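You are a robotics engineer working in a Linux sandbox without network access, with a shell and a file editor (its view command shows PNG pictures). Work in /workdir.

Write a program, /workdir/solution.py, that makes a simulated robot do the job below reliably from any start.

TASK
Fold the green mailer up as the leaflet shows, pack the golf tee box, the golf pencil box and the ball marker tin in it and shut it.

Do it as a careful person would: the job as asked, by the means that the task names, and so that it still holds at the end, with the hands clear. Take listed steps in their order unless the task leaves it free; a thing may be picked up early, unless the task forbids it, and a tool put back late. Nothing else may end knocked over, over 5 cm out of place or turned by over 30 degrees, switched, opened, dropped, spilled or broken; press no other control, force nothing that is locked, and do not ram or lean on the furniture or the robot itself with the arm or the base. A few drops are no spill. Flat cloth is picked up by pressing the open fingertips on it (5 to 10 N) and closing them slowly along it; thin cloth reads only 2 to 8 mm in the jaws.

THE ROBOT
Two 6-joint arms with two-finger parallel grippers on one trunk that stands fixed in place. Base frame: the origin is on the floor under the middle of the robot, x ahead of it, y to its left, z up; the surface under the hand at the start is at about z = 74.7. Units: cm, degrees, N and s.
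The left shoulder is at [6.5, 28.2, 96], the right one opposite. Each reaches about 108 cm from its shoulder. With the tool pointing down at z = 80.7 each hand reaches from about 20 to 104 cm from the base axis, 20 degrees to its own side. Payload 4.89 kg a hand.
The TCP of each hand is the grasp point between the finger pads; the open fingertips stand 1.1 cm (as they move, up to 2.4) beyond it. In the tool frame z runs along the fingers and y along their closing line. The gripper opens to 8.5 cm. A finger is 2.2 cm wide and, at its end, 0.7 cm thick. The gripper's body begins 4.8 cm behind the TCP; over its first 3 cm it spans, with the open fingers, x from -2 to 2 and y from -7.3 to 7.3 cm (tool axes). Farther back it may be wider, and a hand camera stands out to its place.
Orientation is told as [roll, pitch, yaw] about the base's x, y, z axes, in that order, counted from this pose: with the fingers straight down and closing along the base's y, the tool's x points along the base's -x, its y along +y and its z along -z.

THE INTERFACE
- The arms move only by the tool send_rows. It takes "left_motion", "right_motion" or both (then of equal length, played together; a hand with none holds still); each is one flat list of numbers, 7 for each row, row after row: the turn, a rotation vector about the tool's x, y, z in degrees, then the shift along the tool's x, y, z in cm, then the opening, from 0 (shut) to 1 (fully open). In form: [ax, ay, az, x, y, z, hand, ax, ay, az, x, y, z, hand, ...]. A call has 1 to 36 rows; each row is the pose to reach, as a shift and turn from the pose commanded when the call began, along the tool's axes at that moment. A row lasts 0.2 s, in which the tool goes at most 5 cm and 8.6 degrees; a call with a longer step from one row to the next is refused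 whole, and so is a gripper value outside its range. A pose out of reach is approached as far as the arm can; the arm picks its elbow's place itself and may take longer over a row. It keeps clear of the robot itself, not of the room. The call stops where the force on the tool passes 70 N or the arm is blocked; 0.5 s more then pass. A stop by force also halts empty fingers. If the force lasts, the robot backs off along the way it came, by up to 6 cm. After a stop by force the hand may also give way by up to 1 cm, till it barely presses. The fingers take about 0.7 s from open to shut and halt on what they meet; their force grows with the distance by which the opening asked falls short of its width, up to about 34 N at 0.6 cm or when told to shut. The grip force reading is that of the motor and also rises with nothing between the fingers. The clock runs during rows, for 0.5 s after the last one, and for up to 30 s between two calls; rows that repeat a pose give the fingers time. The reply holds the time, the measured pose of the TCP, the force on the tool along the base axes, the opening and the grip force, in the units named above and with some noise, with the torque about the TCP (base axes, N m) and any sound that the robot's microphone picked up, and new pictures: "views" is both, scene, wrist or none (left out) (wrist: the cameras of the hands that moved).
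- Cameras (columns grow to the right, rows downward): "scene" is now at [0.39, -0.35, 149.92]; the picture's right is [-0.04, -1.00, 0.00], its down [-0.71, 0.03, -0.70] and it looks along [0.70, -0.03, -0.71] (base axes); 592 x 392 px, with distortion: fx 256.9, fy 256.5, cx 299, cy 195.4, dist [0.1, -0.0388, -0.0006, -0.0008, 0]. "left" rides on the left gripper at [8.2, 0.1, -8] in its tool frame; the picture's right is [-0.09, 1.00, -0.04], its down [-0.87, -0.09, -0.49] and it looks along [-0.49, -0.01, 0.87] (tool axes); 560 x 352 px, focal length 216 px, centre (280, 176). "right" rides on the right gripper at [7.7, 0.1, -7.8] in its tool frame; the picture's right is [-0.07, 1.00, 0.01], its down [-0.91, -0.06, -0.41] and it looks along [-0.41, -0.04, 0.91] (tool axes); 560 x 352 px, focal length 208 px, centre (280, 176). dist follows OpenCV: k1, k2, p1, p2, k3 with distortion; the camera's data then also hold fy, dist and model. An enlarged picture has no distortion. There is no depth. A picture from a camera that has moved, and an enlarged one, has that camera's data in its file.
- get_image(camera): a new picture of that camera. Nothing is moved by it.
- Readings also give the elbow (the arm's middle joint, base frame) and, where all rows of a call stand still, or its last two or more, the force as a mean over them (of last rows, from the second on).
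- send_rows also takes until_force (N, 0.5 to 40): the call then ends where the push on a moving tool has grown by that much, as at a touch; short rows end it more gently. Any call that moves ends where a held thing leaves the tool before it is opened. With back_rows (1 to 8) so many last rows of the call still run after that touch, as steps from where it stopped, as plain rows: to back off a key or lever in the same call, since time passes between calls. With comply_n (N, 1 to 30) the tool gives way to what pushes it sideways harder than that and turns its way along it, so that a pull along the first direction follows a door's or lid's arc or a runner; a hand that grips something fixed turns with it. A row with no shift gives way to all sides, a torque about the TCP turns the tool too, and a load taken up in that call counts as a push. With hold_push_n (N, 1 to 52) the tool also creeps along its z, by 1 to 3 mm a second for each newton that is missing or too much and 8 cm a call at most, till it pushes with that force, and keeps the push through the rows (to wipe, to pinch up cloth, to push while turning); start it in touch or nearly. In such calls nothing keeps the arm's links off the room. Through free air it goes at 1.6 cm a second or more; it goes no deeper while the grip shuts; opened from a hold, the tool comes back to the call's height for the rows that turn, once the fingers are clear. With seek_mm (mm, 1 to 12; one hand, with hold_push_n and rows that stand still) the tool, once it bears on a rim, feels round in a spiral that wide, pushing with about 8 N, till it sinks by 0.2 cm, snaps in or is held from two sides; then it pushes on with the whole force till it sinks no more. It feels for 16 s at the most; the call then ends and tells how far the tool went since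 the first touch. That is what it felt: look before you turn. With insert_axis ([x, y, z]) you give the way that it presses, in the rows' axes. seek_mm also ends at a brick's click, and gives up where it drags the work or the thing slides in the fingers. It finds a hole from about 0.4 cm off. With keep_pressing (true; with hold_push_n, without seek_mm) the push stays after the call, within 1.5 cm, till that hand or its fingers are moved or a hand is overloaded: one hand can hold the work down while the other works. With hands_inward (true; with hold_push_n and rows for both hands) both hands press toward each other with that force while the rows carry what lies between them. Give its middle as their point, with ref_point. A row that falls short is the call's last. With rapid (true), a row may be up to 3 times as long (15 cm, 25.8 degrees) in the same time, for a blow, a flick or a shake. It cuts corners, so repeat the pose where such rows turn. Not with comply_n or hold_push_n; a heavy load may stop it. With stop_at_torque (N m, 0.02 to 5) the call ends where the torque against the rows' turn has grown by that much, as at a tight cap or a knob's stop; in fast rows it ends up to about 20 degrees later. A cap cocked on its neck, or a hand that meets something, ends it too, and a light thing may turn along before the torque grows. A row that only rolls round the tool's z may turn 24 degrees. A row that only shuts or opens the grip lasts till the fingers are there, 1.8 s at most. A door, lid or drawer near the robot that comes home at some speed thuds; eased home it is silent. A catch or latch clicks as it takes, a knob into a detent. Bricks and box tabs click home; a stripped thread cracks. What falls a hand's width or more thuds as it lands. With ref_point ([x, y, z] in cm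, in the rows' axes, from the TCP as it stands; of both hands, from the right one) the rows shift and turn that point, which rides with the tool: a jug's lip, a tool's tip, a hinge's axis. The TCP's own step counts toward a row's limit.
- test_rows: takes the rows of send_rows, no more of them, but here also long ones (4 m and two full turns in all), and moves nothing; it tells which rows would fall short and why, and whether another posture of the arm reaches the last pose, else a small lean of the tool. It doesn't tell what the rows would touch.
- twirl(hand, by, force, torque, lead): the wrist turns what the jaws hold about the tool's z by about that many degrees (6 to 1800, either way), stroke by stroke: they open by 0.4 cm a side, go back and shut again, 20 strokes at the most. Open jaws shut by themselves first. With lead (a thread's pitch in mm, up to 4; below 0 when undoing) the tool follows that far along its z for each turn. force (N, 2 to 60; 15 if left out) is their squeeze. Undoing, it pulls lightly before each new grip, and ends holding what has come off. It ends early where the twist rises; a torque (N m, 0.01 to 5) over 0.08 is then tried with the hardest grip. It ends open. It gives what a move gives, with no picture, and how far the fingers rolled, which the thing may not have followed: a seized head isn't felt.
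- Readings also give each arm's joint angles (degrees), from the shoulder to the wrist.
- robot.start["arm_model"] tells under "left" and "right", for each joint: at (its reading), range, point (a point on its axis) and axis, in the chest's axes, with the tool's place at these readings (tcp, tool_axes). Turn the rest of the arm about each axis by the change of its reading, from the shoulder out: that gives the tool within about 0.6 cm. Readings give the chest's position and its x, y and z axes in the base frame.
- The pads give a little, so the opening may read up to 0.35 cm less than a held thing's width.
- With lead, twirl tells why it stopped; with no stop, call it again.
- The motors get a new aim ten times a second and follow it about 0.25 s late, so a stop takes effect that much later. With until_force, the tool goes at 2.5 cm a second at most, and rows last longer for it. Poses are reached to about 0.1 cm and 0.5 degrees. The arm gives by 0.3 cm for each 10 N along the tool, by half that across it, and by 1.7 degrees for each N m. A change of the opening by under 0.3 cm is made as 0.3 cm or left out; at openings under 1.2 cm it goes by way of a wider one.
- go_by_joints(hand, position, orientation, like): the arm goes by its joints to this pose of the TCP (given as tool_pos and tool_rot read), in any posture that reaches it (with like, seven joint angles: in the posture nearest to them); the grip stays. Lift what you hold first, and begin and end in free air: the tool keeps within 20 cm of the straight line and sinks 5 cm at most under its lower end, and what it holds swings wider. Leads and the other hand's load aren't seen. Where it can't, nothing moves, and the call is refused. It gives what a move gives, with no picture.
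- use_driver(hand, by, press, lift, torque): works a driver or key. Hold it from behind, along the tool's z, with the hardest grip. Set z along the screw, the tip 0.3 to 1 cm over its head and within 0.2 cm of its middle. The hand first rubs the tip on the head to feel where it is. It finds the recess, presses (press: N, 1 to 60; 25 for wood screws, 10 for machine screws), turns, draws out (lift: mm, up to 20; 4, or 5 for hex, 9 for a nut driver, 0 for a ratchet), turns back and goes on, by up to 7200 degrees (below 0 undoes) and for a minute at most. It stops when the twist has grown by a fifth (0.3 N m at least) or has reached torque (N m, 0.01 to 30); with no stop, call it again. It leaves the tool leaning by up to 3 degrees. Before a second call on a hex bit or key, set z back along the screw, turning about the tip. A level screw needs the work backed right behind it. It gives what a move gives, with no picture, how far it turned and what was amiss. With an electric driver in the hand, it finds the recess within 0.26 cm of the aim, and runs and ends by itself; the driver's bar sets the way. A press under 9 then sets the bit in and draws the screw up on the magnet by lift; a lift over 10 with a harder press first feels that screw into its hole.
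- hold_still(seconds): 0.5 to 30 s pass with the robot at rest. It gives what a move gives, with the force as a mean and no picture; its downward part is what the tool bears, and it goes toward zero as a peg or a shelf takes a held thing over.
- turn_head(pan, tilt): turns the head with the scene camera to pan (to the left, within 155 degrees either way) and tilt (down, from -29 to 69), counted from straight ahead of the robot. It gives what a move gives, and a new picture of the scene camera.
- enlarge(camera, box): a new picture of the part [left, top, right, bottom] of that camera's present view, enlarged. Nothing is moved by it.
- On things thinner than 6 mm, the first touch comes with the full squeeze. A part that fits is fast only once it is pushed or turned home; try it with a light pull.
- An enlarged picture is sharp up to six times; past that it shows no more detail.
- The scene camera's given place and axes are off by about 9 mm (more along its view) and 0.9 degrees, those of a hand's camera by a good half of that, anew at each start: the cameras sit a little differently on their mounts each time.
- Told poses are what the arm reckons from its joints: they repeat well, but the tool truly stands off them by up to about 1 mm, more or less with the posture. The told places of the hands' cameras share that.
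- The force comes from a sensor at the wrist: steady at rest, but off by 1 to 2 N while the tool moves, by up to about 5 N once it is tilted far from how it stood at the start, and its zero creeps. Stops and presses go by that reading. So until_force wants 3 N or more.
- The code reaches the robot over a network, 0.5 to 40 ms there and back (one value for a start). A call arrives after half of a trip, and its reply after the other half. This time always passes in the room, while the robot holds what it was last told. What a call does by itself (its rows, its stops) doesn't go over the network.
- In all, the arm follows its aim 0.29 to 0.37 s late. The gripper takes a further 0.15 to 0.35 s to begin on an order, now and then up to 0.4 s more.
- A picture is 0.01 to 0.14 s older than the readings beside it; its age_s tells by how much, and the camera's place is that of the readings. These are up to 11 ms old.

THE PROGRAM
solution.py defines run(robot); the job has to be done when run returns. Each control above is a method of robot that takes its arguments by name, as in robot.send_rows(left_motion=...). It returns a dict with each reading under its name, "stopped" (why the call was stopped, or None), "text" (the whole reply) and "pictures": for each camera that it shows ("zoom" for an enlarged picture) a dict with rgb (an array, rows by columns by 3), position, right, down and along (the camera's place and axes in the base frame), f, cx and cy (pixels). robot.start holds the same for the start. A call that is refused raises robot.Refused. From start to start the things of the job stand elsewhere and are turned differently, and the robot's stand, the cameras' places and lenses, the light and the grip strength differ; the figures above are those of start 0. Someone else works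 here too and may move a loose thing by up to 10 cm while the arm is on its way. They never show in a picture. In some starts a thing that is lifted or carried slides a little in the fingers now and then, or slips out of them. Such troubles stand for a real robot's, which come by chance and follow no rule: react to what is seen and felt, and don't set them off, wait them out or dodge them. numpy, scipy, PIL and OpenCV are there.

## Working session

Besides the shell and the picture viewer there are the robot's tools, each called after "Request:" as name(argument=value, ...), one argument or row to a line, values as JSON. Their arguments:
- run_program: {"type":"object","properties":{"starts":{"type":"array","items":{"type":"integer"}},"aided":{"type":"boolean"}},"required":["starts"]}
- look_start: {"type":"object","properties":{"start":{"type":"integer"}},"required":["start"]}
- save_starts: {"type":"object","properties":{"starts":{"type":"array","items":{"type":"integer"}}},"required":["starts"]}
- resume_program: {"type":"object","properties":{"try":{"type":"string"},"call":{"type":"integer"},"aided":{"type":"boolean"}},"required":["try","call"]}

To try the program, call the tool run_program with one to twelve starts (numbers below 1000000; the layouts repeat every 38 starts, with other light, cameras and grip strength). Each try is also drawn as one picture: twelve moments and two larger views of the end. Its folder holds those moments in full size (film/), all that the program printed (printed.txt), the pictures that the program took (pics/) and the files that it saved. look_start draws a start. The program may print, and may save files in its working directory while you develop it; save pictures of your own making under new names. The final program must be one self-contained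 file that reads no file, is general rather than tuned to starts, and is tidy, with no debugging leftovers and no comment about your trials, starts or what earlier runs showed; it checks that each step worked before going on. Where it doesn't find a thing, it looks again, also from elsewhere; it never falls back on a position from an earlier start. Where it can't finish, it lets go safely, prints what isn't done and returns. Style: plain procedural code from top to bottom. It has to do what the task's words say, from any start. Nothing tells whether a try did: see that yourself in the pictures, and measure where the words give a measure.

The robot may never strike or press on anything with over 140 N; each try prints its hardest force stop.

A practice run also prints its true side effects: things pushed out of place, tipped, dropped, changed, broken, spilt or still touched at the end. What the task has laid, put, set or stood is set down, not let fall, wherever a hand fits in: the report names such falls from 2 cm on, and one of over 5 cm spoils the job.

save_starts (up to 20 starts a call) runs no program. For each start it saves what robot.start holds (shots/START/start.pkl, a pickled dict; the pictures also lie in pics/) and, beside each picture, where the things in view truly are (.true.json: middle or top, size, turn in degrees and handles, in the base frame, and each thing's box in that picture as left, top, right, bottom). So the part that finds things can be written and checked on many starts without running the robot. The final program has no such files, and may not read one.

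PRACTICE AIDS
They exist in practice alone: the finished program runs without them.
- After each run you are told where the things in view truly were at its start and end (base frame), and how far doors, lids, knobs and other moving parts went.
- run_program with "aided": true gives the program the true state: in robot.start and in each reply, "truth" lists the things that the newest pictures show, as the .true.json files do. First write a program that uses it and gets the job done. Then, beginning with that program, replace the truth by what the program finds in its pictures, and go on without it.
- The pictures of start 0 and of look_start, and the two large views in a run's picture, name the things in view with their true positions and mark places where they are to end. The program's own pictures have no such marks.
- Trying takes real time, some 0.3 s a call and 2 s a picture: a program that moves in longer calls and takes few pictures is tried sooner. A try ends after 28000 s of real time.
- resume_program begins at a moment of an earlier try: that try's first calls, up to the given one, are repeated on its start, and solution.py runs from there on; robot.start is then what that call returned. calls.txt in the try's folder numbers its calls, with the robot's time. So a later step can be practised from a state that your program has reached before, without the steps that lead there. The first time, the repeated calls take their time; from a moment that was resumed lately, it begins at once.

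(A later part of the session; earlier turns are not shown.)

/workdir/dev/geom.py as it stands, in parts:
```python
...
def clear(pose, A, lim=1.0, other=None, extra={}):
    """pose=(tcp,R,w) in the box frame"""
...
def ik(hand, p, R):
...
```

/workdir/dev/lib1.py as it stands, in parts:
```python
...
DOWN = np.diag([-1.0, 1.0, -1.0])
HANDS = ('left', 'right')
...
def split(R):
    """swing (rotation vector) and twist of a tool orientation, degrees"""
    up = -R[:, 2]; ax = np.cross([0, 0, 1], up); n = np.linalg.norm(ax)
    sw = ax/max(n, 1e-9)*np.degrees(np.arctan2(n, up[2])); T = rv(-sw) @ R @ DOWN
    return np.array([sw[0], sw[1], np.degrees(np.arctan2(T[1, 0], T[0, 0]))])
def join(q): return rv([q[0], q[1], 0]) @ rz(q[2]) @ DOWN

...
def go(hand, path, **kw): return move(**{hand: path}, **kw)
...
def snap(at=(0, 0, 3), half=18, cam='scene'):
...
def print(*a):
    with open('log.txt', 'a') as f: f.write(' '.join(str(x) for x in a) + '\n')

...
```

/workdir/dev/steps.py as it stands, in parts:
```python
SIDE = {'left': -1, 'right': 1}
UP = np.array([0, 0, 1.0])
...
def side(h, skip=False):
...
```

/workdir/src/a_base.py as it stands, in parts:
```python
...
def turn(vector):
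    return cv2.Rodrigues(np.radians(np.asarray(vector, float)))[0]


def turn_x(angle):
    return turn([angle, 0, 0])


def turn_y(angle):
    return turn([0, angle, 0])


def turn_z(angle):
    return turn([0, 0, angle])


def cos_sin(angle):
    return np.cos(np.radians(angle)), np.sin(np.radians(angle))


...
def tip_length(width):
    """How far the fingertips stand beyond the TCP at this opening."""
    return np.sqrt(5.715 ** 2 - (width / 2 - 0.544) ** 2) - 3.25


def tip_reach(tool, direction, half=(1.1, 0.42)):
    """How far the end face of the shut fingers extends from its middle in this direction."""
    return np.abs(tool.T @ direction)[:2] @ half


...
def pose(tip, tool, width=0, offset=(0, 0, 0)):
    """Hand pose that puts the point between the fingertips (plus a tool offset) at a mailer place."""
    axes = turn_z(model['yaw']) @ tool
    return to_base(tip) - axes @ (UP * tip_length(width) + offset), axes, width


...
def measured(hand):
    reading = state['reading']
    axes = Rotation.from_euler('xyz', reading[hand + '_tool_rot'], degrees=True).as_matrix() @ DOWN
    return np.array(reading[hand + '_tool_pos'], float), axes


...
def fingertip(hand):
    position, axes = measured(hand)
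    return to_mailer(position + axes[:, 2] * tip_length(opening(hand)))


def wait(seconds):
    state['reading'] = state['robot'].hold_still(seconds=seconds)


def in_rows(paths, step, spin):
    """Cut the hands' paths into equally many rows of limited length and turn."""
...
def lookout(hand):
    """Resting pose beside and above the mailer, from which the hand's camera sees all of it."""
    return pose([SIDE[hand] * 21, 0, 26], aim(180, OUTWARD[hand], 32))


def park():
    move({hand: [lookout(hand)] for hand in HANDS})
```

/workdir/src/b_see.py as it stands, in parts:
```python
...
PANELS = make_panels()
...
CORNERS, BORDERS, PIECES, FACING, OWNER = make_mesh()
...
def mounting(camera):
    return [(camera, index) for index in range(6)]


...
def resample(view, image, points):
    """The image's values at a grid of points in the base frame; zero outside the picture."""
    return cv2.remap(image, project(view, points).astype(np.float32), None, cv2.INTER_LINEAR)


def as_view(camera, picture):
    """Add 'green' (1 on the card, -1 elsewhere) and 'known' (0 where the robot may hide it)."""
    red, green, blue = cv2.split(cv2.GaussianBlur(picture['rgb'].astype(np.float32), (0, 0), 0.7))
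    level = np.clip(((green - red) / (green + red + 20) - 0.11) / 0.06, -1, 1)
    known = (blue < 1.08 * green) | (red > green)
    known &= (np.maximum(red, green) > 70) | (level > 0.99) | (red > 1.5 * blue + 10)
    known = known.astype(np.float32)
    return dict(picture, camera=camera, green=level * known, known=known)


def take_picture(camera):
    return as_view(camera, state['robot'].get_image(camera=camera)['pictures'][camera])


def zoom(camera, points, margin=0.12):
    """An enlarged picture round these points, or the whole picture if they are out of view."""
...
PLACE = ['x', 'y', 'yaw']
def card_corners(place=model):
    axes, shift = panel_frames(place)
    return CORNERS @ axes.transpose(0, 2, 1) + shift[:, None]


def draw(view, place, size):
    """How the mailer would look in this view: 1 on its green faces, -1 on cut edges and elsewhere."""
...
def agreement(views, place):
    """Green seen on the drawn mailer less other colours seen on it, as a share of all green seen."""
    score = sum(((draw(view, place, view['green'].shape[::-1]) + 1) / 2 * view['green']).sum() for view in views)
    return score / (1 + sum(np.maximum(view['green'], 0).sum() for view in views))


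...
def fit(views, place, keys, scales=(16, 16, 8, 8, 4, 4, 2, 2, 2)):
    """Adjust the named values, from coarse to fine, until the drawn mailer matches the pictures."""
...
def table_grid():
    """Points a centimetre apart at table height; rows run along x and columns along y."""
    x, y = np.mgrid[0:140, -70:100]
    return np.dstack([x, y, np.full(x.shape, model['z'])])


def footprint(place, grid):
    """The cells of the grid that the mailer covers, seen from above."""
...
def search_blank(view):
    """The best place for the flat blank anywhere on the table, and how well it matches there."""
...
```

View /workdir/pics/s.png

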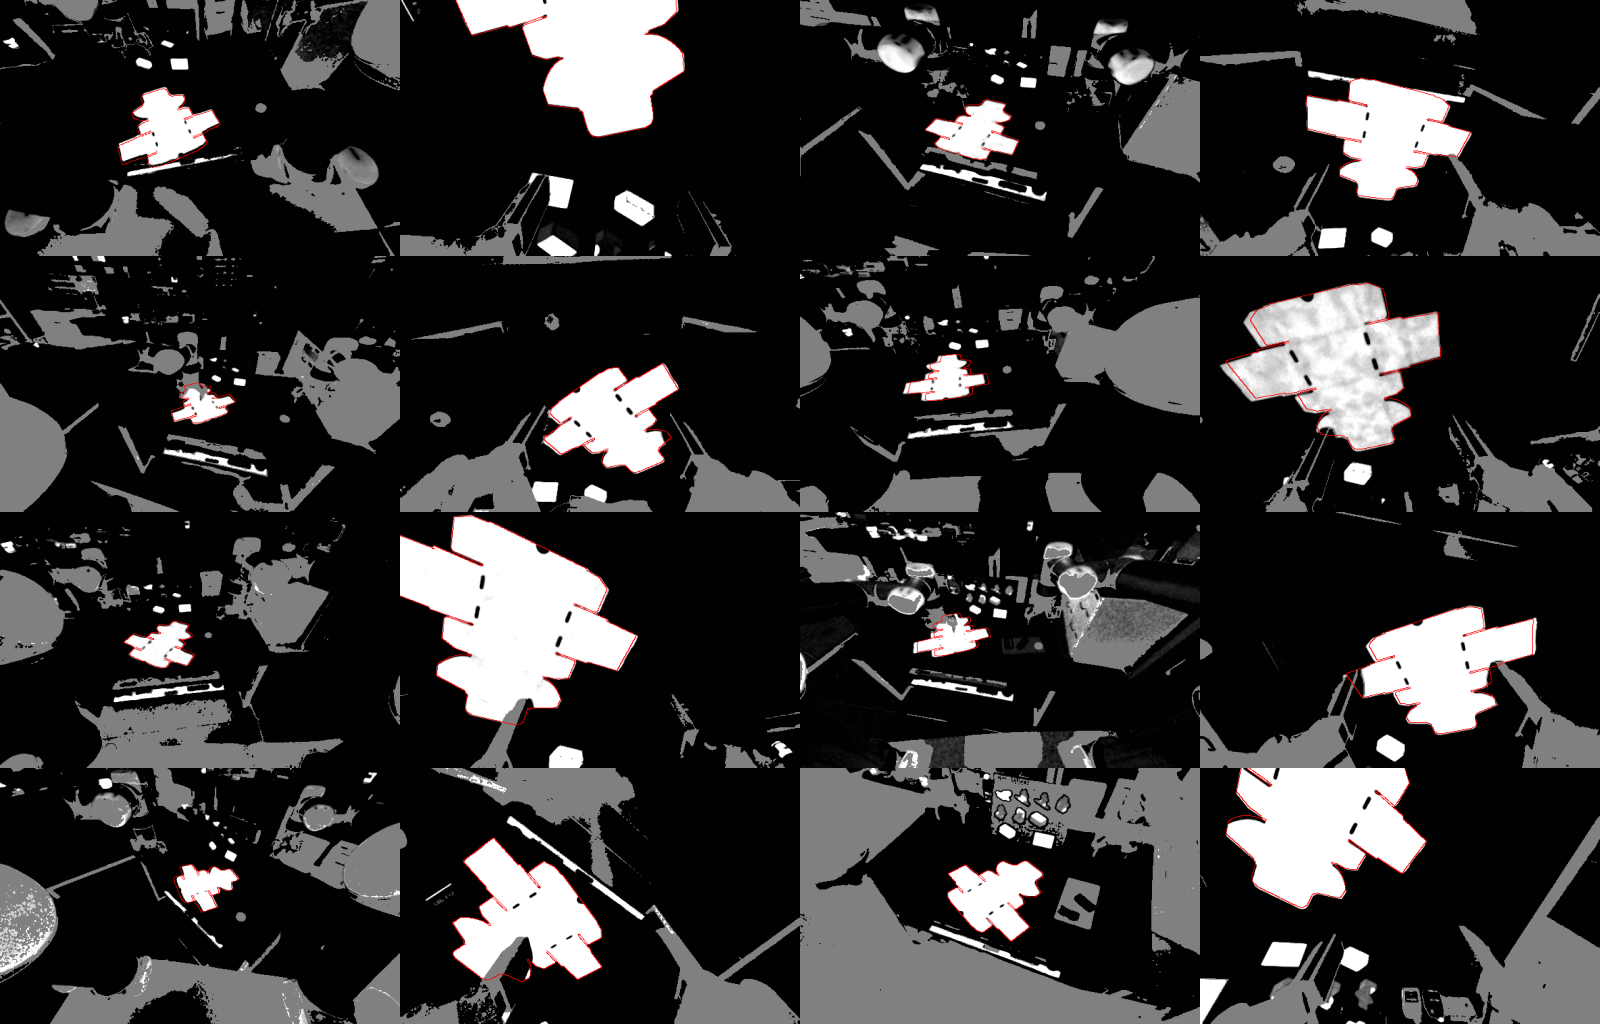

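```bash
cd /workdir/src; cat > d_fold.py <<'EOF'

# ---------------------------------------------------------------- holding the mailer

def press_on(hand, spot, tool, push):
    """Hold the mailer down with the shut fingers."""
    tip = spot + UP * tip_reach(tool, UP)
    go(hand, pose(tip - tool[:, 2] * 14, tool))
    if go(hand, pose(tip + UP * 0.6, tool), until_force=15):
        raise RuntimeError('something is in the way of the holding hand')
    zero, goal = force(hand), tip - UP * push * 0.035
    for _ in range(3):
        go(hand, pose(goal, tool), step=0.4)
        error = force(hand) - zero - UP * push
        if np.abs(error).max() < 3:
            break
        goal = goal + np.clip(error / [45, 45, 22], -0.6, 0.6)
    show('press %s' % (fingertip(hand) - tip))  #DBG
    if abs(fingertip(hand)[2] - tip[2]) > 0.6:
        raise RuntimeError('the holding hand missed the card')
    state['pressed'] = tip, tool


def lift_off(hand):
    tip, tool = state['pressed']
    go(hand, *[pose(tip + UP * z, tool) for z in (-0.6, 0, 0.6)], pose(tip - tool[:, 2] * 14, tool))


def on_front_wall(hand, u=4.4, width=0, wall=90, up=0, roll=0):
    """The hand pinching the front wall; roll tips the whole blank about its edge on the hand's side."""
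    sign = SIDE[hand]
    tilt, tip_over, pivot = turn_x(90 - wall), turn_y(sign * roll), np.array([sign * 24, 0, 0])
    tip = [sign * u, -5.65, CARD / 2 + up] + tilt @ (UP * 4.3)
    tool = aim(180 + 90 * sign, OUTWARD[hand], np.interp(u, (2.6, 4.4), (4, 12)))
    return pose(pivot + tip_over @ (tip - pivot), tip_over @ tilt @ tool, width)


def pinch_front_wall(hand, u=4.4):
    wall = np.clip(model['front wall'], 60, 100)
    go(hand, pose([SIDE[hand] * 10, -13, 20], aim(180 + 90 * SIDE[hand]), 4), on_front_wall(hand, u, 4, wall, 6), step=3)
    if go(hand, on_front_wall(hand, u, 4, wall), until_force=8):
        raise RuntimeError('the fingers did not get over the front wall')
    go(hand, *[on_front_wall(hand, u, width, wall) for width in (2.5, 1.3, 0, 0, 0)])
    show('pinched')  #DBG
    if not 0.1 < opening(hand) < 0.7:
        raise RuntimeError('the front wall is not between the fingers')
    return wall


def release_front_wall(hand, u=4.4, wall=90):
    go(hand, *[on_front_wall(hand, u, width, wall) for width in (0, 2, 4)], on_front_wall(hand, u, 4, wall, 6),
       pose([SIDE[hand] * 8, -12, 17], aim(180 + 90 * SIDE[hand]), 4), step=3)


def against(point, normal, tool, gap=0):
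    """Shut fingers touching a panel at this point of its mid-plane, to push it along the normal."""
    return pose(point - normal * (CARD / 2 + gap + tip_reach(tool, normal)), tool)


def finger_against(point, normal, tool, width, gap=0):
    """The same for one finger of the open hand."""
    back = CARD / 2 + gap + tip_reach(tool, normal, (1.1, 0.21))
    return pose(point - normal * back, tool, width, (0, width / 2 + 0.21, 0))


# ---------------------------------------------------------------- folding the tray

def hook_front_edge(push):
    """One pad presses on the front wall's edge, lifts it by friction and rolls in underneath."""
    upright = aim(270)

    def at(depth, z, yaw=4, roll=-2, lean=2, corner=1.1, rise=0):
        tool = turn_x(lean) @ turn_z(-yaw) @ turn_y(roll) @ upright
        v = -5.65 + depth - np.sqrt(7.27 ** 2 - min(z, 4) ** 2)
        return pose([3.6 - corner, v, z], tool, OPEN, upright.T @ [-corner, -OPEN / 2, rise])

    go('right', at(-2, 8), at(-1, 1.5), at(-0.8, 0.6))
    zero = force('right')
    for z in (-0.1, -0.25, -0.4):
        go('right', at(-0.8, z), step=0.3)
        load = (force('right') - zero)[2]
        if load > 1:
            break
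    z += (load - 0.7) / 22
    for depth in push / 25 + 0.2 * np.arange(5):
        go('right', at(depth, z), step=0.3)
        load = (zero - force('right'))[1]
        if load > push / 2:
            break
    else:
        raise RuntimeError("the finger did not meet the front wall's edge")
    depth += (push - load) / 22
    show('hook z %.2f d %.2f f %.1f' % (z, depth, load))  #DBG
    go('right', at(depth + 0.04, z + 0.45, 4, 3), at(depth + 0.08, z + 0.9, 4, 18),
       at(depth + 0.1, z + 1.0, -4, 18, 6, -1.1, 0.7), at(depth + 0.12, z + 1.3, -4, 8, 25, -1.1, 0.7),
       at(depth + 0.22, z + 1.5, -3, 0, 48, -1.1, 0.7), at(depth + 0.08, z + 2.2, 0, 0, 48, -1.1, 1.8),
       step=0.4, spin=4)


def fold_front_wall(attempt):
    def push(angle):
        c, s = cos_sin(angle)
        r = np.interp(angle, (25, 60), (5.8, 5.3))
        tool = turn_x(np.interp(angle, (25, 120), (48, 5))) @ turn_y(np.interp(angle, (25, 70), (0, 14))) @ aim(270)
        return finger_against([3.6, -5.65 - r * c, CARD / 2 + r * s], np.array([0, s, c]), tool,
                              np.interp(angle, (30, 100), (OPEN, 4.5)), np.interp(angle, (25, 50), (0.6, 0)))

    press_on('left', [-2.5, 2.5, CARD], aim(135, 135, 22), 30)
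    confirm_place('right')
    if model['front wall'] < 22:
        hook_front_edge((7, 8.5, 6)[attempt % 3])
    else:
        go('right', pose([3.6, -19, 8], turn_x(48) @ aim(270), OPEN))
    go('right', *[push(angle) for angle in range(25, 146, 10)], push(148), step=1)
    show('over')  #DBG
    wait(10)
    go('right', *[push(angle) for angle in range(135, 54, -10)], pose([5, -8, 15], aim(270, 0, 14), 8), step=2)
    lift_off('left')
    model['front wall'] = 78


def fold_back_wall(attempt):
    def jaw(u, z, width=OPEN):
        return pose([u, 26.5, z], aim(195, 195, 55), width, (0, width / 2, 0))

    def lever(angle, u=-5.2):
        c, s = cos_sin(angle)
        tool = aim(np.interp(angle, (0, 90), (195, 90)), np.interp(angle, (12, 60), (195, 180)), 45)
        return finger_against([u, 5.65 + 20.6 * c, CARD / 2 + 20.6 * s], np.array([0, -s, c]), tool, OPEN,
                              np.interp(angle, (0, 70), (1.5, 0)))

    def push(angle, r=20.6, u=-4.5):
        c, s = cos_sin(angle)
        toward = np.interp(angle, (12, 50), (195, 180))
        tool = turn_x(-np.interp(angle, (100, 130), (0, 12))) @ aim(toward, toward, np.interp(angle, (90, 130), (55, 30)))
        return against([u, 5.65 + r * c, CARD / 2 + r * s], np.array([0, -s, c]), tool)

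    if model['back wall'] < 22:
        # Tip the blank by its front wall so that a finger gets under the tuck, then break the crease.
        wall = pinch_front_wall('right')
        go('left', jaw(-9, 12), jaw(-8.5, 1.3))
        go('right', on_front_wall('right', wall=wall, roll=12), step=1.5)
        go('left', jaw(-4.7, 1.3), step=2)
        go('right', on_front_wall('right', wall=wall - 5), step=1.5)
        go('left', *[jaw(-4.7, 1.3, width) for width in np.linspace(8, 2, 12)])
        show('under'); snap()  #DBG
        release_front_wall('right', wall=wall - 5)
        press_on('right', [3, -0.5, CARD], aim(270, 0, 18), 20)
        go('left', *[jaw(-4.7, 1.3, width) for width in np.linspace(2.5, OPEN, 12)])
        go('left', *[lever(angle) for angle in range(12, 73, 6)], step=2)
        show('72'); snap()  #DBG
        go('left', *[lever(angle) for angle in range(66, 23, -6)], lever(24, -16), step=2.5)
        lift_off('right')
    else:
        go('left', push(24, u=-22))
    press_on('right', [14.8, 0, CARD], aim(180, 0, 42), 25)
    go('left', *[push(14, u=-11)] * 3, push(14), *[push(angle) for angle in range(20, 131, 10)], push(130, 8, -3), step=2.5)
    show('130')  #DBG
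    go('left', *[push(angle, 7, -3) for angle in (140, 148, 154)], step=0.5)
    show('154'); snap()  #DBG
    wait(30)
    go('left', push(135, 7, -3), push(125, 9, -3), *[push(angle) for angle in range(125, 74, -10)], push(75, u=-20), step=2.5)
    lift_off('right')
    model['back wall'] = 86


def fold_ears(hand, attempt):
    sign = SIDE[hand]

    def push(end, angle, gap=0, out=0):
        c, s = cos_sin(angle)
        r = np.interp(angle, (40, 90), (4.0, 3.6))
        tool = turn_z(-sign * np.interp(angle, (60, 140), (0, 12 * (end > 0)))) @ aim(180, OUTWARD[hand], 56)
        return against([sign * (8.5 + r * c + out), end * (5.65 - r * s), 1.8], np.array([-sign * s, -end * c, 0]), tool, gap)

    pinch_front_wall(OTHER[hand])
    go(OTHER[hand], on_front_wall(OTHER[hand]), on_front_wall(OTHER[hand], up=-0.3), step=0.5)
    for end, name in ((-1, hand + ' front ear'), (1, hand + ' back ear')):
        go(hand, push(end, 0, 2.5, 7), push(end, 0, 2.5))
        go(hand, *[push(end, angle) for angle in range(0, 151, 10)], step=1)
        show('ear')  #DBG
        wait(8)
        go(hand, *[push(end, angle) for angle in range(140, 49, -15)], push(end, 50, 0, 7), step=2)
        model[name] = 85
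    release_front_wall(OTHER[hand])


def fold_side(hand, attempt):
    sign, holder = SIDE[hand], OTHER[hand]

    def rod(u, z):
        return pose([sign * u, -2, z], aim(180, OUTWARD[hand], 55))

    def push(u, z, r, angle, lean, v=-2, gap=0):
        c, s = cos_sin(angle)
        return against([sign * (u + r * c), v, z + r * s], np.array([-sign * s, 0, c]), aim(180, OUTWARD[hand], lean), gap)

    def jaws(inner, outer, z, lean=0):
        return pose([sign * (inner + outer) / 2, lean * 0.15 - 0.5, z], aim(180, 270, lean), outer - inner)

    pinch_front_wall(holder)
    go(holder, on_front_wall(holder), step=0.5)
    # Tip the blank so that the fingers get under the flap, and raise the outer wall with it.
    go(hand, rod(26.5, 10), rod(26.5, 4))
    go(holder, on_front_wall(holder, roll=11), step=1.5)
    show('roll')  #DBG
    go(hand, rod(21, 4), step=2)
    go(holder, on_front_wall(holder, up=-0.3), step=1)
    go(hand, *[push(8.83, CARD / 2, 12.6, angle, np.interp(angle, (40, 90), (55, 40)), gap=np.interp(angle, (0, 40), (1.5, 0)))
               for angle in range(30, 91, 6)], step=1.5)
    show('up')  #DBG
    # Roll the inner wall over the ears, squeeze both walls together and draw the tabs into their slots.
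    go(hand, *[push(8.83 - 0.43 * t, 8.1 - 0.2 * t, 4.8, 90 + 90 * t, 40 - 30 * t, 1.5 * t - 2)
               for t in np.linspace(1 / 9, 1, 9)], step=1)
    show('over')  #DBG
    go(hand, *[jaws(3.6, outer, 8.2) for outer in [*np.linspace(4.5, 12, 10), 12, 12]])
    go(hand, *[jaws(4, 12, 6.6)] * 2, *[jaws(4.1, outer, 6) for outer in np.linspace(11.5, 9.1, 6)],
       jaws(5.3, 9.1, 4.3, 8), jaws(6.6, 9.1, 3.2, 20), step=0.4)
    show('w2.5')  #DBG
    state['clicks'] = 0
    go(hand, jaws(7.05, 9.05, 3.4, 20), jaws(7.45, 9.05, 3.7, 20), jaws(7.75, 9.05, 4, 20), *[jaws(8.49, 8.49, 4.2, 20)] * 3)
    show('w0')  #DBG
    for z in (2, 1, 0, -0.5, -1):
        go(hand, jaws(8.49, 8.49, z, 20), step=0.25)
        show('slide %.1f clicks %d' % (z, state['clicks']))  #DBG
        if state['clicks'] >= 2:
            break
    snap()  #DBG
    go(hand, *[jaws(7.5, 9.5, 2.8, 20)] * 3, jaws(7.5, 9.5, 10, 20))
    if state['clicks'] < 2:
        go(hand, *[pose([sign * 8.5, 0, 8.8], aim(180, 270, 12))] * 4)
        go(hand, pose([sign * 8.5, 0, 6.2], aim(180, 270, 12)), step=0.2)
        show('top clicks %d' % state['clicks'])  #DBG
        go(hand, pose([sign * 8.5, 0, 11], aim(180, 270, 12)), step=1)
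    state[hand + ' locked'] = state['clicks'] > 0
    go(hand, lookout(hand))
    release_front_wall(holder)
    model.update({hand + part: 90 for part in (' outer wall', ' wall top', ' inner wall', ' front ear', ' back ear')})

EOF
cat > f_lid.py <<'EOF'

# ---------------------------------------------------------------- the lid

def fold_wing(hand, attempt):
    sign, holder = SIDE[hand], OTHER[hand]

    def push(angle, gap=0, out=0):
        c, s = cos_sin(angle)
        tool = turn_z(-sign * np.interp(angle, (60, 140), (0, 15))) @ aim(180, OUTWARD[hand], 56)
        return against([sign * (7.7 + 4.8 * c + out), 5.65 - 4.8 * s, 13.2], np.array([-sign * s, -c, 0]), tool, gap)

    pinch_front_wall(holder, 2.6)
    go(holder, on_front_wall(holder, 2.6, up=-0.4))
    go(hand, push(0, -6, 7), push(0, 2.5, 7), push(0, 2.5))
    go(hand, *[push(angle) for angle in range(0, 151, 10)], push(157 + 8 * attempt), step=1)
    show('wing')  #DBG
    wait(10)
    go(hand, *[push(angle) for angle in range(150, 59, -15)], push(60, 0, 7), step=2)
    release_front_wall(holder, 2.6)
    model[hand + ' wing'] = 88


def on_tuck(lid, tuck, r, out=0):
    """The point r from the tuck's crease and out from its mid-plane, at these fold angles."""
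    (c1, s1), (c2, s2) = cos_sin(lid), cos_sin(lid + tuck)
    return np.array([1, 5.65 - 10.97 * s1 - r * s2 + out * c2, 7.43 + 10.97 * c1 + r * c2 + out * s2])


def hold_by_the_rim():
    press_on('right', [8.48, 0, 7.6], aim(180, 0, 45), 22)


def fold_tuck(attempt):
    def grip(lid, tuck, width=0, r=3.5):
        return pose(on_tuck(lid, tuck, r), turn_x(lid + tuck) @ aim(90), width)

    lid, tuck = model['lid'], model['tuck']
    hold_by_the_rim()
    go('left', pose([-10, 0, 31], aim(90), 5), grip(lid, tuck, 5, 10), grip(lid, tuck, 5), step=3)
    go('left', *[grip(lid, tuck, width) for width in (3, 1.5, 0, 0, 0)])
    if not 0.1 < opening('left') < 0.7:
        raise RuntimeError('the tuck is not between the fingers')
    go('left', *[grip(*angles) for angles in np.linspace((lid, tuck), (-10, 96), 24)], step=1)
    show('tuck')  #DBG
    wait(10)
    go('left', *[grip(*angles) for angles in np.linspace((-10, 96), (0, 46), 11)],
       *[grip(0, 46, width) for width in (1.3, 2, 4, 4)], grip(0, 46, 4, 11), step=2)
    lift_off('right')
    model.update(lid=0, tuck=45)


def shut_lid(attempt):
    def astride(lid, tuck, r, width=None):
        """Open jaws over the tuck's crease: the front finger on the tuck, the back one on the lid."""
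        front = on_tuck(lid, tuck, r, CARD / 2)
        c, s = cos_sin(lid)
        width = width or 5.65 + (CARD / 2 - (front[2] - 7.43) * s) / c - front[1]
        return pose(front + [0, width / 2, max(0, 0.42 / np.tan(np.radians(lid + tuck)))], aim(90), width)

    def back_finger(v, z, width=OPEN):
        return pose([1, v - width / 2, z], aim(90), width)

    hold_by_the_rim()
    go('left', pose([-10, 0, 31], aim(90), 6.3), pose([1, 3, 29], aim(90), 6.3), astride(0, 30, 5.3, 6.3), step=2)
    go('left', *[astride(tuck / 20, tuck, 5.3, 6.3) for tuck in range(35, 111, 5)], step=1)
    go('left', *[astride(lid, np.interp(lid, (59, 71), (116, 107)), np.interp(lid, (8, 53, 71), (5.3, 3.8, 2.4)))
                 for lid in range(8, 72, 3)], step=0.6)
    show('tucked'); snap()  #DBG
    if go('left', back_finger(1.7, 8.9, 7.8), back_finger(1.7, 8.9), back_finger(0, 9), back_finger(-2, 8.5),
          back_finger(-3.5, 8), step=0.5, until_force=20):
        raise RuntimeError('the lid is blocked')
    go('left', back_finger(-3.5, 7.1), step=0.2)
    show('shut')  #DBG
    wait(10)
    go('left', back_finger(-3.5, 13), step=1.5)
    lift_off('right')
    model.update(lid=90, tuck=90)

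EOF
cd ../dev; cat > feas.py <<'EOF'
import geom
for f in 'a_base', 'b_see', 'd_fold', 'f_lid': exec(open('../src/%s.py' % f).read())
REC = []; TAG = ['']
def move(paths, step=4, spin=8, **o):
    rows = in_rows(paths, 4, 15)
    for i in range(len(next(iter(rows.values())))):
        for h in rows: state[h] = rows[h][i]
        if not REC or any(np.linalg.norm(state[h][0]-state[h][1][:, 2]*24-REC[-1][1+k][0]+REC[-1][1+k][1][:, 2]*24) > 4 for k, h in enumerate(HANDS)) or i == len(rows[h])-1: REC.append((TAG[0], state['left'], state['right']))
show = snap = wait = confirm_place = lambda *a: None
opening = lambda h: .3
def force(h): F[0] += 1; return np.array([0, -5., 2])*F[0]
F = [0]
def press_on(hand, spot, tool, push):
    tip = spot + UP * tip_reach(tool, UP); go(hand, pose(tip - tool[:, 2] * 14, tool), pose(tip, tool)); state['pressed'] = tip, tool
model.update({k: 0 for k in [*PANELS, 'x', 'y', 'z', 'yaw']})
for h in HANDS: state[h] = lookout(h)
for f, a in ((fold_front_wall, ()), (fold_back_wall, ()), (fold_ears, ('left',)), (fold_ears, ('right',)), (fold_side, ('right',)), (fold_side, ('left',)), (fold_wing, ('right',)), (fold_wing, ('left',)), (fold_tuck, ()), (shut_lid, ())):
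    TAG[0] = f.__name__[5:9]+''.join(x[0] for x in a); f(*a, 0); park()
def seg(P): return np.concatenate([np.linspace(a, b, 6) for a, b in zip(P[2:], P[3:])])
def check(x, y, yaw):
    B = turn_z(yaw); O = np.array([x, y, 75]); w = {}
    def low(k, v, t):
        if k not in w or v < w[k][0]: w[k] = (v, t)
    for t, *ps in REC:
        L = []
        for h, p in zip(HANDS, ps):
            r = geom.ik(h, B@p[0]+O, B@p[1])
            if r is None: low('D', -1, t+h[0].upper()); continue
            low('D', 81.7-r[2], t+h[0].upper()); low('N', r[2]-24, t+h[0].upper()); low('S', min(r[0][4], 180-r[0][4])-15, t+h[0].upper())
            P = seg(r[1]+[B@p[0]+O-B@p[1][:, 2]*12]); L.append(P); low('T', P[:, 2].min()-75-7, t+h[0].upper())
        if len(L) == 2: low('A', np.linalg.norm(L[0][:, None]-L[1], axis=2).min()-10, t)
    return w
if __name__ == '__main__':
    print(len(REC)); 
    for c in ((65.8, 23.6, -84), (48.4, 21.2, -79), (60, 10, -90), (72, 20, -80), (68, 25, -105)): print(c, {k: ('%.0f' % v[0], v[1]) for k, v in check(*c).items()})
    for yaw in (-115, -100, -85, -70, -55):
        print('yaw', yaw, ' x=44..80')
        for y in (34, 27, 20, 13, 6):
            print(y, ' '.join('%s%3.0f' % min(((k, v[0]) for k, v in check(x, y, yaw).items()), key=lambda e: e[1]) for x in range(44, 81, 4)))
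EOF
time python3 feas.py
```

```text
449
(65.8, 23.6, -84) {'D': ('6', 'siderR'), 'N': ('13', 'earsrL'), 'S': ('19', 'winglL'), 'T': ('1', 'tuckL'), 'A': ('3', 'sider')}
(48.4, 21.2, -79) {'D': ('18', 'siderR'), 'N': ('-5', 'earslL'), 'S': ('19', 'earsrR'), 'T': ('1', 'tuckL'), 'A': ('3', 'sidel')}
(60, 10, -90) {'D': ('16', 'tuckL'), 'N': ('10', 'earslL'), 'S': ('19', 'earslL'), 'T': ('1', 'tuckL'), 'A': ('3', 'sider')}
(72, 20, -80) {'D': ('3', 'siderR'), 'N': ('17', 'earslL'), 'S': ('19', 'earsrR'), 'T': ('1', 'tuckL'), 'A': ('3', 'sidel')}
(68, 25, -105) {'D': ('1', 'backL'), 'N': ('13', 'tuckL'), 'S': ('21', 'backL'), 'T': ('1', 'earsrR'), 'A': ('3', 'fron')}
yaw -115  x=44..80
34 N-19 N-13 N -7 N -2 A -0 D -1 D -1 D -1 D -1 D -1
27 N-15 N-10 N -5 N -0 T -0 D -1 D -1 D -1 D -1 D -1
20 N-10 N -7 N -4 N -1 T  0 D -1 D -1 D -1 D -1 D -1
13 N-18 N-14 N-10 N -6 N -1 T  0 D -1 D -1 D -1 D -1
6 N-23 N-18 N-13 N -9 N -4 N  0 D -1 D -1 D -1 D -1
yaw -100  x=44..80
34 N-17 N-11 N -6 N -2 T  0 D -1 D -1 D -1 D -1 D -1
27 N-12 N -7 N -3 T  1 T  1 T  1 T  1 D -1 D -1 D -1
20 N -6 N -2 T  1 T  1 T  1 T  1 T  1 D  0 D -1 D -1
13 N -8 N -5 N -1 T  1 T  1 T  1 T  1 D  0 D -1 D -1
6 N-14 N-10 N -6 N -1 T  1 T  1 T  1 D -1 D -1 D -1
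yaw -85  x=44..80
34 N-13 N -8 N -4 N  0 T  1 D -1 D -1 D -1 D -1 D -1
27 N-10 N -6 N -2 T  1 T  1 T  1 T  1 D -1 D -1 D -1
20 N -7 N -3 N  0 T  1 T  1 T  1 T  1 T  1 D  1 D -1
13 N -9 N -5 N -1 T  1 T  1 T  1 T  1 T  1 T  1 D -1
6 N-11 N -7 N -2 T  1 T  1 T  1 T  1 T  1 D  1 D -1
yaw -70  x=44..80
34 N-12 N -8 N -4 N  0 D  1 D -1 D -1 D -1 D -1 D -1
27 N-12 N -9 N -5 N -2 N  1 T  1 D  1 D -1 D -1 D -1
20 N-17 N-13 N-10 N -6 N -2 T  1 T  1 D -1 D -1 D -1
13 N-20 N-16 N-12 N -8 N -4 N -0 T  1 D  1 D -1 D -1
6 N-21 N-19 N-15 N-10 N -6 N -1 T  1 T  1 D -1 D -1
yaw -55  x=44..80
34 N-16 N-14 N-11 N -9 N -6 N -2 D -1 D -1 D -1 D -1
27 N-20 N-20 N-17 N-13 N-10 N -6 N -3 D -1 D -1 D -1
20 N-21 N-21 N-20 N-18 N-14 N-10 N -5 N -1 D -1 D -1
13 N-21 T-26 N-21 N-20 N-15 N-10 N -5 D -1 D -1 D -1
6 N-23 T-28 N-22 N-18 N-13 N -8 N -4 D -1 D -1 D -1
real	0m58.105s
user	0m58.145s
sys	0m0.060s
```

```bash
cd /workdir/dev; cat > feas2.py <<'EOF'
from feas import *
import feas, pickle
s = pickle.load(open('/workdir/shots/2/start.pkl', 'rb')); am = s['arm_model']['left']
print([j['range'] for j in am['joints']] if 'joints' in am else am)
ALL = list(REC)
for name, sel in (('flat', lambda t: t in ('fron', 'back')), ('rest', lambda t: t not in ('fron', 'back'))):
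    REC[:] = [r for r in ALL if sel(r[0])]
    for yaw in (-105, -90, -78):
        print(name, 'yaw', yaw, ' x=40,44,48,52, 68,72,76,80')
        for y in (33, 26, 19, 12):
            print(y, ' '.join('%s%3.0f' % min(((k, v[0]) for k, v in check(x, y, yaw).items() if k in 'DNS'), key=lambda e: e[1]) for x in (40, 44, 48, 52, 68, 72, 76, 80)))
EOF
python3 feas2.py
```

```text
{'at': [-0.49, 0.63, 0.0, 111.17, 111.77, 89.99, -0.5], 'range': [[-170.0, 170.0], [-95.0, 112.0], [0.0, 0.0], [2.0, 164.0], [-66.0, 273.0], [-170.0, 170.0], [-175.0, 175.0]], 'point': [[6.0, 42.0, 0.0], [6.12, 28.2, 0.0], [6.12, 28.2, 0.0], [6.47, 41.3, 42.5], [42.87, 41.62, 27.94], [42.98, 28.92, 27.94], [52.97, 29.0, 17.94]], 'axis': [[0.0, 0.0, -1.0], [-0.0086, 1.0, 0.0], [0.0, 0.0, 0.0], [-0.0086, 1.0, 0.0], [0.0086, -1.0, 0.0], [1.0, 0.0086, -0.0004], [0.0004, 0.0001, 1.0]], 'slides': [False, False, False, False, False, False, False], 'tcp': [52.97, 29.0, 3.73], 'tool_axes': [[-1.0, 0.0002, 0.0004], [0.0002, 1.0, -0.0001], [-0.0004, -0.0001, -1.0]]}
flat yaw -105  x=40,44,48,52, 68,72,76,80
33 N  7 N 10 D 11 D  9 D -1 D -1 D -1 D -1
26 N  1 N  4 N  7 N 10 D  0 D -1 D -1 D -1
19 N -4 N -1 N  2 N  6 D  2 D -1 D -1 D -1
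12 N -9 N -5 N -1 N  3 D  2 D -1 D -1 D -1
flat yaw -90  x=40,44,48,52, 68,72,76,80
33 N  5 N  9 D 13 D 11 D  3 D  0 D -1 D -1
26 N  4 N  8 N 12 N 16 D  8 D  4 D  0 D -1
19 N  4 N  8 N 11 N 15 D  9 D  5 D  1 D -1
12 N  2 N  5 N  9 N 13 D  8 D  4 D  0 D -1
flat yaw -78  x=40,44,48,52, 68,72,76,80
33 N  2 N  6 N  9 D 12 D  2 D -1 D -1 D -1
26 N  0 N  4 N  8 N 12 D  7 D  4 D  1 D -1
19 N  0 N  4 N  8 N 12 D 11 D  8 D  5 D  1
12 N  2 N  5 N  9 N 12 D 13 D  9 D  5 D  1
rest yaw -105  x=40,44,48,52, 68,72,76,80
33 N-22 N-17 N-12 N -7 D -1 D -1 D -1 D -1
26 N-17 N-12 N -8 N -4 D  3 D  0 D -1 D -1
19 N-12 N -9 N -5 N -1 D  7 D  3 D -1 D -1
12 N-18 N-13 N -8 N -4 D  9 D  5 D  1 D -1
rest yaw -90  x=40,44,48,52, 68,72,76,80
33 N-18 N-13 N -9 N -5 D -1 D -1 D -1 D -1
26 N-13 N -9 N -5 N -1 D  3 D -1 D -1 D -1
19 N-10 N -6 N -3 N  1 D  8 D  5 D  2 D -1
12 N-10 N -6 N -2 N  2 D 10 D  7 D  3 D -1
rest yaw -78  x=40,44,48,52, 68,72,76,80
33 N-15 N-11 N -7 N -3 D -1 D -1 D -1 D -1
26 N-14 N-10 N -6 N -2 D  2 D -1 D -1 D -1
19 N-15 N-11 N -8 N -4 D  7 D  4 D  1 D -1
12 N-19 N-15 N-11 N -7 N 10 D  7 D  3 D -1
```

```bash
cd /workdir/src; python3 - <<'EOF'
s = open('b_see.py').read()
s = s.replace('''    level = np.clip(((green - red) / (green + red + 20) - 0.11) / 0.06, -1, 1)
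''', '''    tint = (green - red) / (green + red + 20)
    level = np.clip((tint - state.get(camera + ' tint', 0.11)) / 0.06, -1, 1)
''').replace("camera=camera, green", "camera=camera, tint=tint, green")
s = s.replace('''def take_picture(camera):''', '''def learn_colours(view):
    """Set the camera's limit between card and table from a view in which the mailer is placed."""
    card = draw(view, model, view['green'].shape[::-1]) > 0
    known = view['known'] > 0
    if min((card & known).sum(), (~card & known).sum()) > 500:
        inside, outside = (np.median(view['tint'][part & known]) for part in (card, ~card))
        state[view['camera'] + ' tint'] = np.clip(0.6 * inside + 0.4 * outside, 0.02, 0.17)


def take_picture(camera):''')
open('b_see.py', 'w').write(s)
EOF
cat >> b_see.py <<'EOF'

def find_blank():
    """Take the hands out of the way and find the flat blank; returns the head camera's view."""
    move({'left': [(np.array([48.0, 46, 106]), DOWN, 0)], 'right': [(np.array([48.0, -38, 106]), DOWN, 0)]})
    for pan, tilt in ((4, 50), (25, 50), (-15, 50), (4, 66)):
        view = as_view('scene', state['robot'].turn_head(pan=pan, tilt=tilt)['pictures']['scene'])
        state['lens']['scene'] = view
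        score, place = search_blank(view)
        if score > 0.45:
            model.update(fit([view], {**model, **place}, PLACE, (4, 2, 2)))
            learn_colours(view)
            return view
    raise RuntimeError('the flat mailer was not found')


def calibrate():
    """Work out the cameras' mounting errors from the flat blank, seen from two poses of each hand."""
    move({hand: [pose([SIDE[hand] * 19, 7, 21], aim(180 + 90 * SIDE[hand], OUTWARD[hand], 15))] for hand in HANDS})
    wait(0.5)
    views = [take_picture(hand) for hand in HANDS]
    park()
    wait(0.5)
    views += [zoom(camera, card_corners()) for camera in ('scene', *HANDS)]
    keep('cal', views)  #DBG
    model.update(follow(views, model))
    for view in views[2:]:
        learn_colours(view)
    views = [as_view(view['camera'], view) for view in views]
    model.update(fit(views, model, PLACE + mounting('scene') + mounting('left') + mounting('right')))
    compare('cal', views)  #DBG


def follow(views, place):
    """The mailer's place in these views, also where it has been moved by a hand's width."""
    best = fit(views, place, PLACE, (32, 16, 16, 8))
    if np.hypot(best['x'] - place['x'], best['y'] - place['y']) > 3:
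        guesses = [fit(views, {**best, 'yaw': best['yaw'] + change}, PLACE, (32, 32, 16, 16, 8, 8)) for change in (-30, 0, 30)]
        best = max(guesses, key=lambda guess: agreement(views, guess))
    return best


def look(*changed):
    """Measure the mailer's place and folds from the lookouts; changed names the folds just worked on."""
    park()
    wait(0.5)
    folds = [name for name in PANELS if name in changed or abs(model[name]) > 5]
    guesses = [model, {**model, **{name: 0 for name in changed}}]
    views = [zoom(camera, [card_corners(guess) for guess in guesses]) for camera in ('scene', *HANDS)]
    keep('look', views, changed)  #DBG
    best = max(guesses + [follow(views, guess) for guess in guesses], key=lambda guess: agreement(views, guess))
    for scales in ((8, 8, 4), (4, 4, 2, 2)):
        for name in changed:
            best = max(({**best, name: angle} for angle in range(-30, 116, 3)), key=lambda guess: agreement(views, guess))
        best = fit(views, best, PLACE + folds, scales)
    model.update(best)
    compare('look', views)  #DBG
    if agreement(views, model) < 0.5:
        raise RuntimeError('the mailer is not where it was')


def confirm_place(hand):
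    """Check with the free hand's camera that the mailer was not moved before it was held."""
    view = zoom(hand, card_corners())
    seen = fit([view], model, PLACE, (16, 16, 8, 4, 4))
    show('confirm %s' % np.round([seen[k] - model[k] for k in PLACE], 2))  #DBG
    if np.hypot(seen['x'] - model['x'], seen['y'] - model['y']) > 1 or abs(seen['yaw'] - model['yaw']) > 4:
        raise RuntimeError('the mailer has moved')

EOF
cat > c_place.py <<'EOF'

# ---------------------------------------------------------------- sliding the blank into reach

def signed_distance(mask):
    mask = mask.astype(np.uint8)
    return cv2.distanceTransform(mask, cv2.DIST_L2, 5) - cv2.distanceTransform(1 - mask, cv2.DIST_L2, 5)


def map_table(view):
    """For each cell of the table grid: how far it lies inside the table's edge and from other things."""
    grid = table_grid()
    red, green, blue = cv2.split(np.log(resample(view, view['rgb'], grid).astype(np.float32) + 10))
    colour = np.dstack([red - blue, green - (red + blue) / 2, green])
    from_blank = -signed_distance(footprint(model, grid))
    wood = np.median(colour[(from_blank > 2) & (from_blank < 8)], axis=0)
    warmth, hue, light = cv2.split(colour - wood)
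    bare = (np.abs(warmth) < 0.06 + 0.25 * abs(wood[0])) & (np.abs(hue) < 0.05 + 0.3 * abs(wood[1])) | (from_blank < 1.5)
    top = cv2.morphologyEx((bare & (light > -0.2) | (from_blank < 0)).astype(np.uint8), cv2.MORPH_OPEN, np.ones((5, 5)))
    _, labels = cv2.connectedComponents(top | (from_blank < 2.5))
    patch = (labels == labels.flat[from_blank.argmin()]) & (top > 0) & (from_blank > 2.5)
    table = np.zeros(top.shape, np.uint8)
    cv2.fillConvexPoly(table, cv2.convexHull(cv2.findNonZero((patch | (from_blank < -2)).astype(np.uint8))), 1)
    inside = signed_distance(table)
    things = cv2.morphologyEx((~bare & (inside > 2)).astype(np.uint8), cv2.MORPH_OPEN, np.ones((3, 3)))
    return inside, signed_distance(things == 0)


def carried(points, places):
    """Where points of the blank lie in the base frame for each (x, y, yaw) of places."""
    places = np.asarray(places, float)[..., None, :]
    c, s = cos_sin(places[..., 2])
    u, v = np.asarray(points, float).T
    return np.stack([places[..., 0] + c * u - s * v, places[..., 1] + s * u + c * v], -1)


def shortfall(field, points, places, wanted):
    """By how much the least value of a table map under these points of the blank stays below wanted."""
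    cells = np.clip(np.round(carried(points, places) - table_grid()[0, 0, :2]).astype(int), 0, np.subtract(field.shape, 1))
    return np.maximum(0, wanted - field[cells[..., 0], cells[..., 1]].min(-1))


def choose_place(inside, clearance):
    """The (x, y, yaw) that suits both arms best while the blank lies on the table, clear of other things."""
    places = np.mgrid[44:77, 8:33, -104:-76:2].reshape(3, -1).T
    x, y, yaw = places.T
    cost = ((x - 62) / 8) ** 2 + ((y - 19) / 4) ** 2 + ((yaw + 90 - 0.4 * (x - 62)) / 5) ** 2
    cost += 2 * shortfall(clearance, PIECES[:, 0, :2], places, 3.5) ** 2
    cost += 3 * shortfall(inside, [(-9, -6), (9, -6), (1, -14), (4, -14)], places, 3) ** 2
    return places[cost.argmin()].astype(float)


def plan_slide(goal, inside, clearance):
    """Places through which the blank goes to the goal, turning by 45 degrees at most between two."""
    start = np.array([model[key] for key in PLACE])
    vias = start + np.mgrid[-16:17:4, -16:17:4, 0:1.1:0.25].reshape(3, -1).T * [1, 1, goal[2] - start[2]]
    vias[:, :2] += (goal - start)[:2] / 2
    ways = np.concatenate([np.linspace(start, vias, 8)[1:], np.linspace(vias, goal, 8)[1:]])
    cost = (shortfall(clearance, PIECES[:, 0, :2], ways, 2) ** 2 + shortfall(inside, [(0, 0)], ways, 9) ** 2).sum(0)
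    via = vias[(cost + (((vias - (start + goal) / 2) / [8, 8, 30]) ** 2).sum(1)).argmin()]
    stops = [start, goal] if np.allclose(via, (start + goal) / 2) else [start, via, goal]
    return [place for a, b in zip(stops, stops[1:]) for place in np.linspace(a, b, int(abs(b[2] - a[2]) / 45) + 2)[1:]]


def choose_spots(way, inside):
    """Two points of the blank for the left and right fingers that stay side by side over the table."""
    spots = [(sign * u, v) for sign in (-1, 1) for u, v in ((13, -2), (13, 2), (5, 0), (5, -9), (5, 9), (4, 16))]

    def cost(pair):
        left, right = carried(pair, way).transpose(1, 0, 2)
        stretch = max(np.linalg.norm(left - [6, 42], axis=1).max(), np.linalg.norm(right - [6, -42], axis=1).max())
        return (abs((left - right)[:, 1].min() - 24) + max(0, stretch - 86) + 0.1 * np.abs(left - right)[:, 0].max()
                + 5 * shortfall(inside, pair, way, 5).max())

    return min(((a, b) for a in spots for b in spots), key=cost)


def slide_to(goal, inside):
    """Both hands touch the blank, which also tells the table's height, and slide it to the goal."""
    def at(hand, spot, z):
        lean = np.interp(np.linalg.norm(spot - [6, -42 * SIDE[hand]]), (30, 70, 95), (-10, 0, 25))
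        axes = turn([20 * SIDE[hand], -lean, 0]) @ DOWN
        return np.array([*spot, model['z'] + z + tip_reach(axes, UP)]) - axes[:, 2] * tip_length(0), axes, 0

    def way():
        return np.linspace([model[key] for key in PLACE], goal, 12)

    spots = choose_spots(way(), inside)
    move({hand: [at(hand, spot, 26), at(hand, spot, 16)] for hand, spot in zip(HANDS, carried(spots, way()[0]))})
    views = [take_picture(hand) for hand in HANDS]
    before = way()[0]
    model.update(fit(views, follow(views, model), PLACE + ['z']))
    compare('hover', views)  #DBG
    if np.linalg.norm((way()[0] - before)[:2]) > 4:
        return
    tracks = dict(zip(HANDS, carried(spots, way()).transpose(1, 0, 2)))
    move({hand: [at(hand, track[0], 4)] for hand, track in tracks.items()})
    heights = []
    for hand, track in tracks.items():
        if not go(hand, at(hand, track[0], -2.5), step=0.25, until_force=5):
            raise RuntimeError('the fingers did not reach the blank')
        heights.append(measured(hand)[0][2] - at(hand, track[0], CARD)[0][2])
    model['z'] += np.mean(heights)
    show('touch %s z %.2f' % (np.round(heights, 2), model['z']))  #DBG
    move({hand: [at(hand, spot, 0) for spot in track] for hand, track in tracks.items()}, step=0.8)
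    show('slid')  #DBG
    move({hand: [at(hand, track[-1], z) for z in (0.6, 4, 16)] for hand, track in tracks.items()})
    model.update(zip(PLACE, goal))


def place_blank():
    inside, clearance = map_table(find_blank())
    goal = choose_place(inside, clearance)
    for _ in range(4):
        show('goal %s via %s' % (goal, np.round(plan_slide(goal, inside, clearance)).tolist()))  #DBG
        for place in plan_slide(goal, inside, clearance):
            slide_to(place, inside)
        find_blank()
        if np.all(np.abs([model[key] for key in PLACE] - goal) < (3.5, 3.5, 6)):
            break
    calibrate()

EOF
cd ../dev; cat > t2.py <<'EOF'
import pickle, time
from PIL import Image
for f in 'a_base', 'b_see', 'c_place': exec(open('../src/%s.py' % f).read())
ims = []
for n in range(20):
    s = pickle.load(open('/workdir/shots/%d/start.pkl' % n, 'rb')); t = time.time()
    v = as_view('scene', s['pictures']['scene']); model.clear(); model['z'] = 75
    q, p = search_blank(v); model.update(fit([v], p, PLACE, (4, 2, 2)))
    ins, cl = map_table(v); g = choose_place(ins, cl); pl = plan_slide(g, ins, cl); st = [[model[k] for k in PLACE]]+pl
    print(n, np.round(st).astype(int).tolist(), [choose_spots(np.linspace(a, b, 12), ins) for a, b in zip(st, st[1:])] if len(pl) > 1 else '')
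    G = table_grid(); im = resample(v, v['rgb'], G); K = lambda a: cv2.resize(a.astype('u1'), None, fx=2.5, fy=2.5, interpolation=cv2.INTER_NEAREST); im = K(im)
    for m, c in [(ins > 0, (0, 0, 255)), (cl < 0, (255, 0, 0)), (footprint(dict(zip(PLACE, g), z=75), G), (255, 0, 255))]: im[cv2.Canny(K(m)*255, 100, 200) > 0] = c
    ims.append(im[::-1, ::-1][25:320, 40:360])
Image.fromarray(np.vstack([np.hstack(ims[i:i+5]) for i in range(0, 20, 5)])).save('/workdir/pics/s.png')
EOF
python3 t2.py
```

```text
0 [[73, 22, -119], [68, 19, -88]] 
1 [[38, 14, -73], [47, 20, -94]] 
2 [[67, 23, -86], [63, 22, -90]] 
3 [[68, 25, -95], [69, 26, -96]] 
4 [[68, 25, -107], [71, 22, -88]] 
5 [[40, 24, -102], [52, 27, -94]] 
6 [[79, 18, -76], [67, 19, -88]] 
7 [[78, 23, -130], [81, 18, -118], [76, 21, -82]] [((-13, -2), (13, 2)), ((-13, -2), (13, -2))]
8 [[74, 25, -48], [66, 26, -58], [66, 19, -88]] [((-13, 2), (5, -9)), ((-13, 2), (13, -2))]
9 [[37, 20, -105], [44, 31, -98]] 
10 [[41, 27, -98], [39, 27, -96], [45, 27, -94]] [((-13, 2), (13, -2)), ((-13, 2), (13, -2))]
11 [[69, 29, -82], [65, 19, -88]] 
12 [[72, 24, -118], [70, 22, -86]] 
13 [[53, 28, -138], [48, 19, -96]] 
14 [[51, 21, -159], [51, 20, -127], [51, 19, -94]] [((-13, -2), (4, 16)), ((-13, -2), (13, 2))]
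15 [[81, 27, -171], [75, 23, -128], [69, 18, -86]] [((-5, -9), (4, 16)), ((-13, 2), (13, 2))]
16 [[74, 29, -73], [65, 24, -88]] 
17 [[72, 16, -150], [80, 30, -134], [76, 24, -110], [72, 19, -86]] [((-5, -9), (13, 2)), ((-13, -2), (13, 2)), ((-13, 2), (13, 2))]
18 [[49, 23, -129], [56, 20, -100]] 
19 [[48, 21, -80], [47, 21, -96]] 
```

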